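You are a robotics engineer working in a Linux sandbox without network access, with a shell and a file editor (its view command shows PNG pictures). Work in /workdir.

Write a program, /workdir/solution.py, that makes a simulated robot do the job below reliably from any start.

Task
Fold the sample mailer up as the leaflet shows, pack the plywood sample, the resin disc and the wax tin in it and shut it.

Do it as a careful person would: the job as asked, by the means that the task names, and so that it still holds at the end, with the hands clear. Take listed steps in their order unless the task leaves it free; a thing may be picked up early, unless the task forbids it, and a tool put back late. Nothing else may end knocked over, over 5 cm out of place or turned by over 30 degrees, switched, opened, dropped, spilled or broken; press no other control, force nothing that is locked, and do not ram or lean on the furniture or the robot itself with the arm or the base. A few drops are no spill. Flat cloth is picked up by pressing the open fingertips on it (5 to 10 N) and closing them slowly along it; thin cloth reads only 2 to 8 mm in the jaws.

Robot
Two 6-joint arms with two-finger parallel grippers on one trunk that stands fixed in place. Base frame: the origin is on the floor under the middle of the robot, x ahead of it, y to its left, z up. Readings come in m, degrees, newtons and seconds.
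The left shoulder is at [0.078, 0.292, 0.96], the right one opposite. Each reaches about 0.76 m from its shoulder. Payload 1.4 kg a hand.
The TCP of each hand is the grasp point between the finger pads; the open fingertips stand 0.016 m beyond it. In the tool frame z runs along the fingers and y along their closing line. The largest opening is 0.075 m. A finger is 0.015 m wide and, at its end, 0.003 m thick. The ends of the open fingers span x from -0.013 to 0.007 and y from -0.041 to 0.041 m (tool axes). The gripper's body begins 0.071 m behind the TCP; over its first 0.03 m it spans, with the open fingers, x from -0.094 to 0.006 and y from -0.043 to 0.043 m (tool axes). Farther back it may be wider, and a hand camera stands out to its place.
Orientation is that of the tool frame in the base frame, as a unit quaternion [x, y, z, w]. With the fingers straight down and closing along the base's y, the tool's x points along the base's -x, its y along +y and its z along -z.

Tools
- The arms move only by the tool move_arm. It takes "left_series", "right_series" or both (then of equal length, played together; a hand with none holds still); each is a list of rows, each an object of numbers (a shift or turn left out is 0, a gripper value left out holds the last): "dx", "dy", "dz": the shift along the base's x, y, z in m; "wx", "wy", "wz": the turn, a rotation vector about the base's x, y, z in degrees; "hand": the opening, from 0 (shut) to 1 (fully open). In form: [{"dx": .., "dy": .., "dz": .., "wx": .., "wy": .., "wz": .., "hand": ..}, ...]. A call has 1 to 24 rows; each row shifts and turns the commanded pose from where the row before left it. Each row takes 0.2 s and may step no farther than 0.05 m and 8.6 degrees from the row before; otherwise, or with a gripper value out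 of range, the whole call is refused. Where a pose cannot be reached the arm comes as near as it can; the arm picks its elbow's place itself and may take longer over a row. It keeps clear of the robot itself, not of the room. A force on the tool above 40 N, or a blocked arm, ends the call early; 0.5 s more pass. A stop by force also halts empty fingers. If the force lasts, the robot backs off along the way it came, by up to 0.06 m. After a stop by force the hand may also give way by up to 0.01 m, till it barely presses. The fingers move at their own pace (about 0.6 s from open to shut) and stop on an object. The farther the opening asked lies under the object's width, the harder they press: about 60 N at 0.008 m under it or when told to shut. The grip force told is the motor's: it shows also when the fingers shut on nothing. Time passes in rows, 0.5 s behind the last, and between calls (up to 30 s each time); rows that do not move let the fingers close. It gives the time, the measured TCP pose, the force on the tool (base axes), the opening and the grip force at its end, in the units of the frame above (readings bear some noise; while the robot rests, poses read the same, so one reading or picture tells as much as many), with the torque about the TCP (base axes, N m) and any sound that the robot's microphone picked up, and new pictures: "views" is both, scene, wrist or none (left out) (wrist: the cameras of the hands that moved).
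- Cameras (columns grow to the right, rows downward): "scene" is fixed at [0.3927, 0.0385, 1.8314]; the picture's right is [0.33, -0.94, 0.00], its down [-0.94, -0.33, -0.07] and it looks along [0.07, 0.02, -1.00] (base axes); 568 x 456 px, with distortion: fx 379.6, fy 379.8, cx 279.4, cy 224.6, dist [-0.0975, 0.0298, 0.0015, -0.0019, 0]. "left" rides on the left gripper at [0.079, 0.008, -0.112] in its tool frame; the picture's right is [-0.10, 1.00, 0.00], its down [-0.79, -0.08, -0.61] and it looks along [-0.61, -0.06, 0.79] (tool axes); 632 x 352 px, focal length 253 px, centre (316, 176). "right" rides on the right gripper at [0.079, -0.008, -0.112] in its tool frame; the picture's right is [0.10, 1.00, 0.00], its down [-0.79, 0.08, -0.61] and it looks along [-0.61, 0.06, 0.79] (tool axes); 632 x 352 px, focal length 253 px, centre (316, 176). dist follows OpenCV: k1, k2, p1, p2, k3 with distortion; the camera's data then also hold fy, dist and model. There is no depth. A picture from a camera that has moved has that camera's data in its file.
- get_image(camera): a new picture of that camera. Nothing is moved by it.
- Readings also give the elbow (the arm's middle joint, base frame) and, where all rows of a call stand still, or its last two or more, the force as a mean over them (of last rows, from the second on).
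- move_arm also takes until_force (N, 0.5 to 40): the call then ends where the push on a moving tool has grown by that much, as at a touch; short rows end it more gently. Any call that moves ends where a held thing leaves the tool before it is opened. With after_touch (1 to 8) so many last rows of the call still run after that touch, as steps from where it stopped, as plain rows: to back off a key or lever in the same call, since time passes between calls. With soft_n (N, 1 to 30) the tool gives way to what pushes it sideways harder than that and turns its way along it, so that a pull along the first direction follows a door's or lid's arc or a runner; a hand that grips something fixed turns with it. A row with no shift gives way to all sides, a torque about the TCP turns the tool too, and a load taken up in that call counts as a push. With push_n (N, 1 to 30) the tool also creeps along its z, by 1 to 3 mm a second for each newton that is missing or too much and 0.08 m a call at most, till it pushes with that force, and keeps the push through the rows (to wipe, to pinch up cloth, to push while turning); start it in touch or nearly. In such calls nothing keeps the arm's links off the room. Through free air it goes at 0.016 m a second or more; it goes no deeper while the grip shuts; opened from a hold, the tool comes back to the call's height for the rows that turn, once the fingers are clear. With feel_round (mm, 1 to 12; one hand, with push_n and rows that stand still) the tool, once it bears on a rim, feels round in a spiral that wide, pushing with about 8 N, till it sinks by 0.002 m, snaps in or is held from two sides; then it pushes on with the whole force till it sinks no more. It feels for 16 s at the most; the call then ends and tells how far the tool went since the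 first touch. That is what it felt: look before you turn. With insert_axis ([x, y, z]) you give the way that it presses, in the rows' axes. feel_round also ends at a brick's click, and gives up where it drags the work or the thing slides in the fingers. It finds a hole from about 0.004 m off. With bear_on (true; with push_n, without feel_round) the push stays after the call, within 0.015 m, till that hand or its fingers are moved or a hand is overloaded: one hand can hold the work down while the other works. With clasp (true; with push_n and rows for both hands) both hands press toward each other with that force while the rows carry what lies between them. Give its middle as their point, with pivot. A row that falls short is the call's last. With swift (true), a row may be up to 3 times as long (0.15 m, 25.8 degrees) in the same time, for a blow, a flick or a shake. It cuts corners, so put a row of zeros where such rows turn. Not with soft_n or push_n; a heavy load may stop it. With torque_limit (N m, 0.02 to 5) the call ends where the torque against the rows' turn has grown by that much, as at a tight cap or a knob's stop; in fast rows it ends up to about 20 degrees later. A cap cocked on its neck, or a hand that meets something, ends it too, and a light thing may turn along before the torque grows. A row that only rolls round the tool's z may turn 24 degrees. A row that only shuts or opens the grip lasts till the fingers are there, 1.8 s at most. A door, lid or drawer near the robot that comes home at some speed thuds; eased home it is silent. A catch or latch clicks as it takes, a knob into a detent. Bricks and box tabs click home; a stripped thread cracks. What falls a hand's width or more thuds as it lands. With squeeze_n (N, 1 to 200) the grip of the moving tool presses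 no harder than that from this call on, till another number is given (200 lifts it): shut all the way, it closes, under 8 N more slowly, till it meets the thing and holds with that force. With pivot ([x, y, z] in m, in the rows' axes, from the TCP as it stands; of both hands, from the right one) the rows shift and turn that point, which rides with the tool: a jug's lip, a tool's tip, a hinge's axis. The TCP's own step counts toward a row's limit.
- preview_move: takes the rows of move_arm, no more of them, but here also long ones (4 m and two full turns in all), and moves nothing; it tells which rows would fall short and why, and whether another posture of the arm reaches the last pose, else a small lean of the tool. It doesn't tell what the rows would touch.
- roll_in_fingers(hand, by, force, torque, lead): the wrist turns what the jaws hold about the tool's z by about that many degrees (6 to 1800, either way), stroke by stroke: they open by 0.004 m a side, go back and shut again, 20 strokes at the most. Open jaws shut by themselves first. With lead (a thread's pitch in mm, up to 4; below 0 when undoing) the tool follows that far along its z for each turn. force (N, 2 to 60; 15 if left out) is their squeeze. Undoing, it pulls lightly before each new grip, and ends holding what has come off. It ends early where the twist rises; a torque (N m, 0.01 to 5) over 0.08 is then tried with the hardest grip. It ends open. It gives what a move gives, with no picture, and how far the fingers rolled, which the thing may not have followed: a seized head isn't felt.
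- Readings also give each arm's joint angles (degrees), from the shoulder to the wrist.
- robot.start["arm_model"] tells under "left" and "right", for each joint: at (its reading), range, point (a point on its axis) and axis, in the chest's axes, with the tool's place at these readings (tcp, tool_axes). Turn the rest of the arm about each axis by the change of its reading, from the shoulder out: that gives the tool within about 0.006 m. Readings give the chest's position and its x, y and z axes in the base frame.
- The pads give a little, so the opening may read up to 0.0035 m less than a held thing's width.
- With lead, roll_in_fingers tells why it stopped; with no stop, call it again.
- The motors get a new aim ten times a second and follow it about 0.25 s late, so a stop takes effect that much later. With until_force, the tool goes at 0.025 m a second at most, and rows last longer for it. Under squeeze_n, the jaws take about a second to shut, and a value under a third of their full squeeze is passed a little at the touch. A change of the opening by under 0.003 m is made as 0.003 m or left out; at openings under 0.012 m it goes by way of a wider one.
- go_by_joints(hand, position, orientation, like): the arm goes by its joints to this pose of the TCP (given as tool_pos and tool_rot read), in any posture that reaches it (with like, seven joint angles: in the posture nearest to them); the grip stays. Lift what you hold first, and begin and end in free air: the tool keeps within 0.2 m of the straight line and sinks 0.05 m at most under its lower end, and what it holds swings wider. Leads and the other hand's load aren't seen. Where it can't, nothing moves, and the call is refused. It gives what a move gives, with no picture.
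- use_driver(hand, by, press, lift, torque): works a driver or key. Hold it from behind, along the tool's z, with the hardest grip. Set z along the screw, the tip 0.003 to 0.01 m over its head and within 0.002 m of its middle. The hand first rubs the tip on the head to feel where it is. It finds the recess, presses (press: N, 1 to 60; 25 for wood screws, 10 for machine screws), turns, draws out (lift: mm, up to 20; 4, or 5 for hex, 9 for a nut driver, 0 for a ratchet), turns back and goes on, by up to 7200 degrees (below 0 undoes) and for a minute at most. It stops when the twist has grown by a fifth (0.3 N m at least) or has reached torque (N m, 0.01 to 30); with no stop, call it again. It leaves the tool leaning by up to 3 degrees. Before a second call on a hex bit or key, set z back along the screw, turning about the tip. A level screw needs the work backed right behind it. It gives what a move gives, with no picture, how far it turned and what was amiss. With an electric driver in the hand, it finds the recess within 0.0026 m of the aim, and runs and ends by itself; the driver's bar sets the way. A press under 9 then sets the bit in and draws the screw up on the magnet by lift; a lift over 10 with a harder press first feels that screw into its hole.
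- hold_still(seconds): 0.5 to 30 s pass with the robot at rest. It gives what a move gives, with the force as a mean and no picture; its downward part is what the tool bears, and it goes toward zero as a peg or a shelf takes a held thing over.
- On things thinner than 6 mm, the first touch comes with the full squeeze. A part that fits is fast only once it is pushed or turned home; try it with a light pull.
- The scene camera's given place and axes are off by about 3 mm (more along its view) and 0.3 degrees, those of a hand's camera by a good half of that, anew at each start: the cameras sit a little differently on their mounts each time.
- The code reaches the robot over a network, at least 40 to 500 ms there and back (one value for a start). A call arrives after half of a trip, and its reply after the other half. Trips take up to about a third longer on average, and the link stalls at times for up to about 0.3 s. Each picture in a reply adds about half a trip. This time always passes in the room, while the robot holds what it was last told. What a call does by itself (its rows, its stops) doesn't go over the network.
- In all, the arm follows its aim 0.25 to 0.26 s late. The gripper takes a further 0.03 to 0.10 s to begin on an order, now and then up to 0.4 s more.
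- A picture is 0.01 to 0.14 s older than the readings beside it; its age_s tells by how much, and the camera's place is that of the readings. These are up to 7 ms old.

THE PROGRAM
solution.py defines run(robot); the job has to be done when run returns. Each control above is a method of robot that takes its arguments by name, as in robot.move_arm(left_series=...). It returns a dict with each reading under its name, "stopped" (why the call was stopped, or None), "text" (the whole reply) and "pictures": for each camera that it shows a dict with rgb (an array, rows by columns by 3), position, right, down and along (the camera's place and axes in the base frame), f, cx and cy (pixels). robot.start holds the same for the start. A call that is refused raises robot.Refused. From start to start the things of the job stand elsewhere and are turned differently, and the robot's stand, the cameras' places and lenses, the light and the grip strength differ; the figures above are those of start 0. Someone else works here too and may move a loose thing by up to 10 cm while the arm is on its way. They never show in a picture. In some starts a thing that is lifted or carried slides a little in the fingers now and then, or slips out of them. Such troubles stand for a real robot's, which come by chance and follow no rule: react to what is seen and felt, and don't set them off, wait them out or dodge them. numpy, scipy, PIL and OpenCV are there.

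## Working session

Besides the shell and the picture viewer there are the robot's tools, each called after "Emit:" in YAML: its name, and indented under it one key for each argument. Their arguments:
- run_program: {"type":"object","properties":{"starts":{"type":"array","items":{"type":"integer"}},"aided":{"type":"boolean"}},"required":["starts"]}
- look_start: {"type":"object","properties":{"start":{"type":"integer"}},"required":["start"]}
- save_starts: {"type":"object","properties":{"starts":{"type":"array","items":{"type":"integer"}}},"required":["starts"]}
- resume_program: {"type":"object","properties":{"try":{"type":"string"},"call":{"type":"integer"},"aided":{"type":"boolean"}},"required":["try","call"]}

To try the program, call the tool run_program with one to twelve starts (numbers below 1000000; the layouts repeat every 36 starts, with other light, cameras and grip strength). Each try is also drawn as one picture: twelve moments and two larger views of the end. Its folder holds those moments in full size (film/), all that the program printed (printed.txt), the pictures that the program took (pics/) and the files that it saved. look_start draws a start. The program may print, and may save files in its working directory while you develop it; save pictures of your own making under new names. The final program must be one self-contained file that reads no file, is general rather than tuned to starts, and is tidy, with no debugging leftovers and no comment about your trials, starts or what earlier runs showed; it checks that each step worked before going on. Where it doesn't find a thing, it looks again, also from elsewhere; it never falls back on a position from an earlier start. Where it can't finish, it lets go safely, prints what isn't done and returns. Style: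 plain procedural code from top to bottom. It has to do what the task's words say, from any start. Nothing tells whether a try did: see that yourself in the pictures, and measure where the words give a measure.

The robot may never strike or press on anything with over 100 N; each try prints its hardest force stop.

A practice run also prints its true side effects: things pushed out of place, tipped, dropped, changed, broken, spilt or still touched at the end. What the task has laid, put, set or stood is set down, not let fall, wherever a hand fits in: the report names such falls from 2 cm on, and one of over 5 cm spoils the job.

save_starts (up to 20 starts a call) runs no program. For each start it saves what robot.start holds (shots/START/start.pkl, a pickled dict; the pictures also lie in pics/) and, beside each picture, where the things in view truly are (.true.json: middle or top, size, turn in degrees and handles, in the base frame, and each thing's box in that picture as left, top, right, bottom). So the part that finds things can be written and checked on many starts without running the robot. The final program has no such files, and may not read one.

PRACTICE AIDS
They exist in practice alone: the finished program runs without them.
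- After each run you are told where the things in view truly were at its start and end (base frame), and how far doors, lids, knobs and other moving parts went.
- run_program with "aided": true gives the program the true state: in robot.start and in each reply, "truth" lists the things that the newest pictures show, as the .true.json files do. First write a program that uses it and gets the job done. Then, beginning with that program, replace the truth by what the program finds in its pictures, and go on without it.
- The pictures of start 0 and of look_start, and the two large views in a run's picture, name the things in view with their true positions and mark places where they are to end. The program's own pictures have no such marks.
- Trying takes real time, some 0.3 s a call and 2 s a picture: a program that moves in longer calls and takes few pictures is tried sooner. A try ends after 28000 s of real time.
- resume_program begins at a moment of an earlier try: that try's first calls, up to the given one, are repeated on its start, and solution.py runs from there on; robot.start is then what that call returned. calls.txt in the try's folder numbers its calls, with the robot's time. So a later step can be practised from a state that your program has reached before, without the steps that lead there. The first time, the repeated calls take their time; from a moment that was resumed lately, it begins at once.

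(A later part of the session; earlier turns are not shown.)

```bash
cd /workdir && ls && wc -l src/*.py && cat build.sh && cat exp.py
```

```text
__pycache__
build.sh
chk.py
d1.py
d2.py
d3.py
d4.py
d5.py
d6.py
d7.py
d8.py
d9.py
dev.py
exp.py
exp_close.py
fit0.py
fit1.py
geo.py
k1.py
k2.py
k3.py
k4.py
k5.py
k6.py
k7.py
lib0.py
mock.py
mont.py
opt.py
pics
runs
shots
slide_draft.py
solution.py
src
start0
t1.py
top.py
util.py
v
  160 src/a_model.py
  291 src/b_see.py
  186 src/c_move.py
  222 src/f_fold.py
   92 src/h_shut.py
   65 src/z_debug.py
 1016 total
#!/bin/bash
# build.sh exp.py : development build
cd /workdir; cat src/[a-y]_*.py src/z_debug.py $1 > solution.py; python3 -m py_compile solution.py && date


def experiment(robot):
    rewind(robot,'054_start15','051_start15/state_334.pkl',356); S['talk']=0
    b,a='left','right'
    seat(b)
    snap('scene'); say('free',b)
    if truth_of(S['reply'])[1].get('left top',90)<85: return
    let_go(a,80); go(a,at(a,(190,-20,120),tilted(10,24),70))
    may_have_slid(4,1.5); expect({'left wing':-4,'right wing':0},4); look('left','right','scene'); est(); checkpoint()
    for a,b in (('right','left'),('left','right')):
        move(**{h:[at(h,(165,-40,130),held(160,30,0),30)] for h in HANDS})
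        grip_front(a)
        fold_wing(b)
        snap('scene'); say('free',a,b)
        if a=='right': free_front(a)
        may_have_slid(4,1.5); look('left','right','scene'); est()
    checkpoint()
    bend_flap(b)
    free_front(a); go(a,at(a,(190,-40,130),held(150,30,0),60))
    may_have_slid(4,1.5); look('left','right','scene'); snap('scene'); say('flap free'); est(); checkpoint()
    go(b,at(b,(190,-40,130),held(150,30,0),60)); b=a
    shut_lid(b)
    snap('scene'); say('free',b); wait(10); snap('scene','left'); say('later',b)
```

```bash
cd /workdir && cat src/a_model.py src/c_move.py
```

```text
import cv2
import numpy as np
from scipy.spatial.transform import Rotation

# Lengths are in mm and angles in degrees. The mailer's own frame has its origin on the table under the middle of
# the bottom panel, x along the box (left end negative), y towards the lid and z up.
TABLE = 740.0
CARD = 2.6
HANDS = ("left", "right")
SIDE = {"left": 1, "right": -1}
OTHER = {"left": "right", "right": "left"}
DOWN = np.diag([-1.0, 1.0, -1.0])
TIP = np.array([1.0, 0.0, 14.0])
FINGER_END = np.array([[x, y, z] for z, xs, ys in ((14, (-5, 7), (0, 2.3)), (-12, (-25.6, 7.7), (0, 6.4)))
                       for x in xs for y in ys])
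RANGE = np.array([[-148, 173], [-88, 118], [16, 175], [-88, 88], [2, 178], [-118, 118]], float)
S = {}


class Trouble(Exception):
    pass


def turn(vector):
    """Rotation matrix of a rotation vector."""
    angle = np.radians(np.sqrt(np.dot(vector, vector)))
    if angle < 1e-9:
        return np.eye(3)
    x, y, z = np.radians(vector) / angle
    k = np.array([[0, -z, y], [z, 0, -x], [-y, x, 0]])
    return np.eye(3) + np.sin(angle) * k + (1 - np.cos(angle)) * k @ k


def turn_between(a, b):
    return np.degrees(Rotation.from_matrix(b @ a.T).as_rotvec())


def wrap(angle):
    return (angle + 180) % 360 - 180


def sin(angle):
    return np.sin(np.radians(angle))


def cos(angle):
    return np.cos(np.radians(angle))


# ---------------------------------------------------------------- the arms

def forward(hand, q):
    """TCP position, tool axes, and a point and the axis of each joint."""
    s = SIDE[hand]
    points = np.array([[60, 0, 919], [80, 0, 960], [80, 0, 1224], [325, 0, 1284], [325, 0, 1210], [325, 0, 1175],
                       [281, 0, 1043.7]]) + [0, 300 * s, 0]
    axes = np.array([[0, 0, -s], [0, 1, 0], [0, 1, 0], [0, 1, 0], [s, 0, 0], [0, 0, s]], float)
    tool = DOWN
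    for j, angle in enumerate(q - np.array([0, 0, 90, 90, 90, 0])):
        r = turn(axes[j] * angle)
        points[j + 1:] = points[j] + (points[j + 1:] - points[j]) @ r.T
        axes[j + 1:] = axes[j + 1:] @ r.T
        tool = r @ tool
    return points[6], tool, points[:6], axes


def inverse(hand, position, tool):
    """Joint angles for a TCP pose; the elbow comes out under its range where the pose is too far away."""
    s = SIDE[hand]
    wrist = position - tool @ [44, 0, 166.3] - [60, 300 * s, 960]
    bearing = np.degrees(np.arctan2(wrist[1], wrist[0]))
    pitch, lean, roll = Rotation.from_matrix(turn([0, 0, -bearing]) @ tool @ DOWN).as_euler("YXZ", degrees=True)
    out, up = np.hypot(wrist[0], wrist[1]) + 74 * sin(pitch) - 20, wrist[2] + 74 * cos(pitch)
    bend = np.degrees(np.arccos(np.clip((out ** 2 + up ** 2 - 264 ** 2 - 252.24 ** 2) / (2 * 264 * 252.24), -1, 1)))
    shoulder = np.degrees(np.arctan2(out, up) - np.arctan2(252.24 * sin(bend), 264 + 252.24 * cos(bend)))
    elbow = bend + 13.76
    return np.array([-s * bearing, shoulder, elbow, 180 + pitch - shoulder - elbow, 90 + s * lean, s * roll])


def hand_hulls(opening):
    """Convex pieces of the gripper, in the tool frame."""
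    sections = [(14, -5, 2.3), (-12, -25.6, 6.4), (-60, -60, 24), (-71, -80, 24)]
    pieces = [np.array([[x, y, z] for x in (-94, 6) for y in (-45, 45) for z in (-71, -101)], float)]
    for s in (1, -1):
        for pair in (sections[:2], sections[1:]):
            pieces.append(np.array([[x, s * (opening / 2 + y), z] for z, back, thick in pair
                                    for x in (back, 6) for y in (0, thick)], float))
    return pieces


# ---------------------------------------------------------------- the mailer

def die_cut():
    """Each panel's parent, a point and the axis of its crease, and its outline when flat."""
    notch = [(-11 * cos(a), -104 + 11 * sin(a)) for a in range(0, 181, 30)]
    panels = {
        "bottom": (None, None, None, [(-98.2, -46.5), (98.2, -46.5), (98.2, 46.5), (-98.2, 46.5)]),
        "front": ("bottom", (0, -46.5), (-1, 0), [(-94.8, -104), *notch, (94.8, -104), (94.8, -46.5), (-94.8, -46.5)]),
        "back": ("bottom", (0, 46.5), (1, 0), [(-94.8, 46.5), (94.8, 46.5), (94.8, 104.5), (-94.8, 104.5)]),
        "lid": ("back", (0, 104.5), (1, 0), [(-87, 104.5), (87, 104.5), (87, 194.3), (-87, 194.3)]),
        "flap": ("lid", (0, 194.3), (1, 0), [(-81, 194.3), (81, 194.3), (81, 226), (78, 236), (71, 243), (61, 246),
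                                             (-61, 246), (-71, 243), (-78, 236), (-81, 226)])}
    ear = [(94.8, 50), (135.5, 50), (135.5, 87), (112, 102), (94.8, 102)]
    wing = [(87, 107), (100, 112), (113, 121), (126, 135), (135.5, 150), (135.5, 171), (87, 187)]
    for hand in HANDS:
        s = -SIDE[hand]
        for name, parent, crease, outline in [
                ("front ear", "front", 94.8, [(x, -y) for x, y in ear[::-1]]),
                ("back ear", "back", 94.8, ear),
                ("wing", "lid", 87, wing),
                ("outer", "bottom", 98.2, [(98.2, -47.5), (156.2, -47.5), (156.2, 47.5), (98.2, 47.5)]),
                ("top", hand + " outer", 156.2, [(156.2, -44), (163.1, -44), (163.1, 44), (156.2, 44)]),
                ("inner", hand + " top", 163.1, [(163.1, -43.5), (219, -41), (219, 41), (163.1, 43.5)])]:
            panels[hand + " " + name] = (parent, (s * crease, 0), (0, -s), [(s * x, y) for x, y in outline[::s]])
    return {name: (parent, point and np.array([*point, CARD / 2]), axis and np.array([*axis, 0.0]),
                   np.array([[x, y, CARD / 2] for x, y in outline]))
            for name, (parent, point, axis, outline) in panels.items()}


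PANELS = die_cut()
CREASES = list(PANELS)[1:]


def panel_frames(angles):
    """For each panel the turn and shift that take it from flat to folded, in the mailer's frame."""
    frames = {"bottom": (np.eye(3), np.zeros(3))}
    for name in CREASES:
        parent, point, axis, _ = PANELS[name]
        r, (above, shift) = turn(axis * angles.get(name, 0.0)), frames[parent]
        frames[name] = (above @ r, above @ (point - r @ point) + shift)
    return frames


def edge_samples():
    """Points along all panels' edges, the outward direction at each, and the panel's number."""
    points, normals, owners = [], [], []
    for k, (_, _, _, outline) in enumerate(PANELS.values()):
        for a, b in zip(outline, np.roll(outline, -1, 0)):
            length = np.linalg.norm(b - a)
            count = max(1, int(length / 4))
            for i in range(count):
                points.append(a + (b - a) * (i + 0.5) / count)
                normals.append(np.array([b[1] - a[1], a[0] - b[0], 0]) / length)
                owners.append(k)
    return np.array(points), np.array(normals), np.array(owners)


def carried_by(crease):
    """Which panels move when this crease is bent."""
    names = {crease}
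    for name in CREASES:
        if PANELS[name][0] in names:
            names.add(name)
    return np.array([name in names for name in PANELS])


EDGE, EDGE_NORMAL, EDGE_PANEL = edge_samples()
CARRIED = np.array([carried_by(name)[EDGE_PANEL] for name in CREASES])


# ---------------------------------------------------------------- moving
# A pose is (TCP position, tool axes, opening), truly, in the base frame.

def take(reply):
    S["reply"] = reply
    S["clicks"] = S.get("clicks", 0) + reply["text"].count("click")
    return reply


def command_for(hand, position, tool):
    """The pose to ask for so that the hand truly gets to this one."""
    q = inverse(hand, position, tool)
    return forward(hand, q - S["x"][OFFSETS[hand]])[:2]


def aimed(hand):
    """The true pose that the hand was last sent to."""
    position, tool, opening = S["sent"][hand]
    return (*forward(hand, inverse(hand, position, tool) + S["x"][OFFSETS[hand]])[:2], opening)


def margin(hand, pose):
    """Degrees left to the nearest joint limit at this pose."""
    q = inverse(hand, pose[0], pose[1]) - S["x"][OFFSETS[hand]]
    return min((q - RANGE[:, 0]).min(), (RANGE[:, 1] - q).min())


def move(speed=150.0, **paths):
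    """Takes one hand or both through their lists of poses, in step."""
    options = {key: paths.pop(key) for key in list(paths) if key not in HANDS}
    rows = {hand: [] for hand in paths}
    for k in range(max(len(path) for path in paths.values())):
        legs, count = {}, 1.0
        for hand, path in paths.items():
            position, tool, opening = path[min(k, len(path) - 1)]
            position, tool = command_for(hand, position, tool)
            shift, spin = position - S["sent"][hand][0], turn_between(S["sent"][hand][1], tool)
            count = max(count, np.linalg.norm(shift) / (0.2 * speed), np.linalg.norm(spin) / 8.4)
            legs[hand], S["sent"][hand] = (shift, spin, opening), (position, tool, opening)
        count = int(np.ceil(count - 1e-6))
        for hand, (shift, spin, opening) in legs.items():
            values = [*(shift / count / 1000), *(spin / count), min(1.0, opening / 75)]
            rows[hand] += [dict(zip(("dx", "dy", "dz", "wx", "wy", "wz", "hand"), map(float, values)))] * count
    for first in range(0, max(len(series) for series in rows.values()), 24):
        reply = take(S["robot"].move_arm(**{hand + "_series": series[first:first + 24]
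                                            for hand, series in rows.items()}, **options))
        if reply["stopped"] or "out of reach" in reply["text"]:
            for hand in HANDS:
                S["sent"][hand] = (*read_pose(hand), S["sent"][hand][2])
            return False
    return True


def shifted(pose, shift):
    return pose[0] + shift, pose[1], pose[2]


def press(hand, force, stiffness=6.0):
    """Lowers a hand in small steps till it bears on something with this force."""
    top = aimed(hand)
    depth = 0.0
    while depth < 26:
        missing = force - S["reply"][hand + "_force"][2]
        if missing < -4 or missing < 2 and true_arm(hand)[0][2] > top[0][2] - depth + 0.8:
            return
        depth += np.clip(missing / stiffness, 1.0, 3.5)
        if not go(hand, shifted(top, [0, 0, -depth]), speed=40):
            break
    raise Trouble(f"the {hand} hand finds nothing firm to press on")


def held(heading, lean=0.0, toward=0.0):
    """Tool axes: the camera looks along heading, and the hand leans from upright towards a direction."""
    return turn([-lean * sin(toward), lean * cos(toward), 0]) @ turn([0, 0, heading]) @ DOWN


def at(hand, tip, tool, opening=0.0, finger=0):
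    """A pose given in the mailer's frame as for the right hand, mirrored for the left.

    tip is the place of the middle between the fingertips, or, with finger, of the pad's end on that side."""
    position = np.array(tip, float) - tool @ (TIP + [0, finger * opening / 2, 0])
    if hand == "left":
        position, tool = position * [-1, 1, 1], np.diag([-1.0, 1, 1]) @ tool @ np.diag([1.0, -1, 1])
    r, origin = mailer_frame()
    return origin + r @ position, r @ tool, opening


def local(hand, pose, finger=0):
    """Where the fingertip is in this pose, in the terms of at()."""
    r, origin = mailer_frame()
    side = -SIDE[hand]
    return r.T @ (pose[0] + pose[1] @ (TIP + [0, side * finger * pose[2] / 2, 0]) - origin) * [side, 1, 1]


def tip_of(hand, finger=0):
    return local(hand, (*true_arm(hand)[:2], S["reply"][hand + "_opening"] * 1000), finger)


def look(*names):
    """Takes new pictures and refines the state from them; returns the best share of outline that was matched."""
    best = 0.0
    for name in names:
        picture = S["robot"].get_image(camera=name)["pictures"][name]
        S["pictures"][name] = picture
        best = max(best, use_picture(name, picture))
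    return best


def balls(hand, pose):
    """The hand and forearm as balls: centre and radius."""
    position, tool, _ = pose
    _, _, points, axes = forward(hand, inverse(hand, position, tool))
    local = np.array([[-3, 0, 0, 14], [-14, 0, -40, 26], [-20, 22, -86, 30], [-20, -22, -86, 30], [-68, 22, -86, 30],
                      [-68, -22, -86, 30], [-44, 0, -130, 40], [30, 0, -125, 18], [78, 0, -120, 22]], float)
    links = [[*points[4], 45], [*(points[3] + points[4]) / 2, 45], [*(points[4] + 60 * SIDE[hand] * axes[4]), 36]]
    links += [[*(points[3] + (points[2] - points[3]) * k / 5), 45] for k in range(6)]
    return np.vstack([np.c_[position + local[:, :3] @ tool.T, local[:, 3]], links])


def apart(a, b):
    return (np.linalg.norm(a[:, None, :3] - b[:, :3], axis=2) - a[:, 3:] - b[:, 3]).min()


def reachable(hand, pose):
    """Whether the arm gets to this pose with its joints off their limits and its wrist off the chest."""
    if margin(hand, pose) < 5:
        return False
    wrist = balls(hand, pose)[:12]
    beyond = np.maximum(0, np.c_[wrist[:, 0] - 125, abs(wrist[:, 1]) - 400, abs(wrist[:, 2] - 890) - 30])
    return (np.linalg.norm(beyond, axis=1) - wrist[:, 3]).min() > 25




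def go(hand, *poses, speed=150.0, **options):
    return move(speed, **{hand: list(poses)}, **options)


def finger_skin(opening):
    """Points on the surface of both fingers, in the tool frame."""
    z = np.arange(14, -60, -1.5)
    back, thick = (np.interp(-z, (-14, 12, 60), values) for values in ((-5, -25.6, -60), (2.3, 6.4, 24)))
    return np.vstack([np.c_[back + (7 - back) * a, s * (opening / 2 + thick * b), z]
                      for a in (0, 0.33, 0.67, 1) for b in (0, 1) for s in (1, -1)])


def against(hand, panel, spot, angles, tool, gap=0.0, opening=0.0, finger=0, level=False):
    """The pose in which a finger just touches a panel's outer face, its tip opposite a spot of the flat blank.

    As in at(), all is given as for the right hand. With level, the finger is not put lower than the spot."""
    r, shift = panel_frames(angles)[panel]
    away = -r[:, 2]
    if level and away[2] < 0:
        away = away * [1, 1, 0] / np.hypot(*away[:2])
    skin, ray = finger_skin(opening), r.T @ away
    skin = [*spot, 0] + (skin[finger * skin[:, 1] >= 0] - TIP - [0, finger * opening / 2, 0]) @ (r.T @ tool).T
    backs = -skin[:, 2] / ray[2]
    corners = cv2.convexHull(PANELS[panel][3][:, :2].astype(np.float32))[:, 0]
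    runs, offsets = np.roll(corners, -1, 0) - corners, (skin + backs[:, None] * ray)[:, None, :2] - corners
    inside = (runs[:, 0] * offsets[..., 1] - runs[:, 1] * offsets[..., 0] >= 0).all(1)
    return at(hand, r @ [*spot, 0] + shift + away * (backs[inside].max(initial=0) + gap), tool, opening, finger)


def hold(hand, spot, tool, force=22):
    """Presses the card down at a spot, and keeps pressing while the other hand works."""
    go(hand, at(hand, (*spot, 70), tool), at(hand, (*spot, 6), tool))
    press(hand, force)


def let_go(hand, rise=50.0):
    go(hand, shifted(aimed(hand), [0, 0, rise]))


def follow(hand, poses, lead=(0, 0, 0), speed=120):
    """Takes a hand through these poses against a load: each aim leads its pose by what the hand trailed before.

    Returns False, at once, where the hand is blocked."""
    lead = np.array(lead, float)
    for pose in poses:
        arrived = go(hand, shifted(pose, lead), speed=speed) or "left the tool" in S["reply"]["text"]
        miss = pose[0] - true_arm(hand)[0]
        if S.get('talk'): snap('scene'); say(f'miss {miss} lead {lead}', hand)
        if not arrived or miss[2] < -7:
            return False
        lead = np.clip(lead + 0.8 * miss, [-28, -28, -7], [28, 28, 10])
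    return True
```

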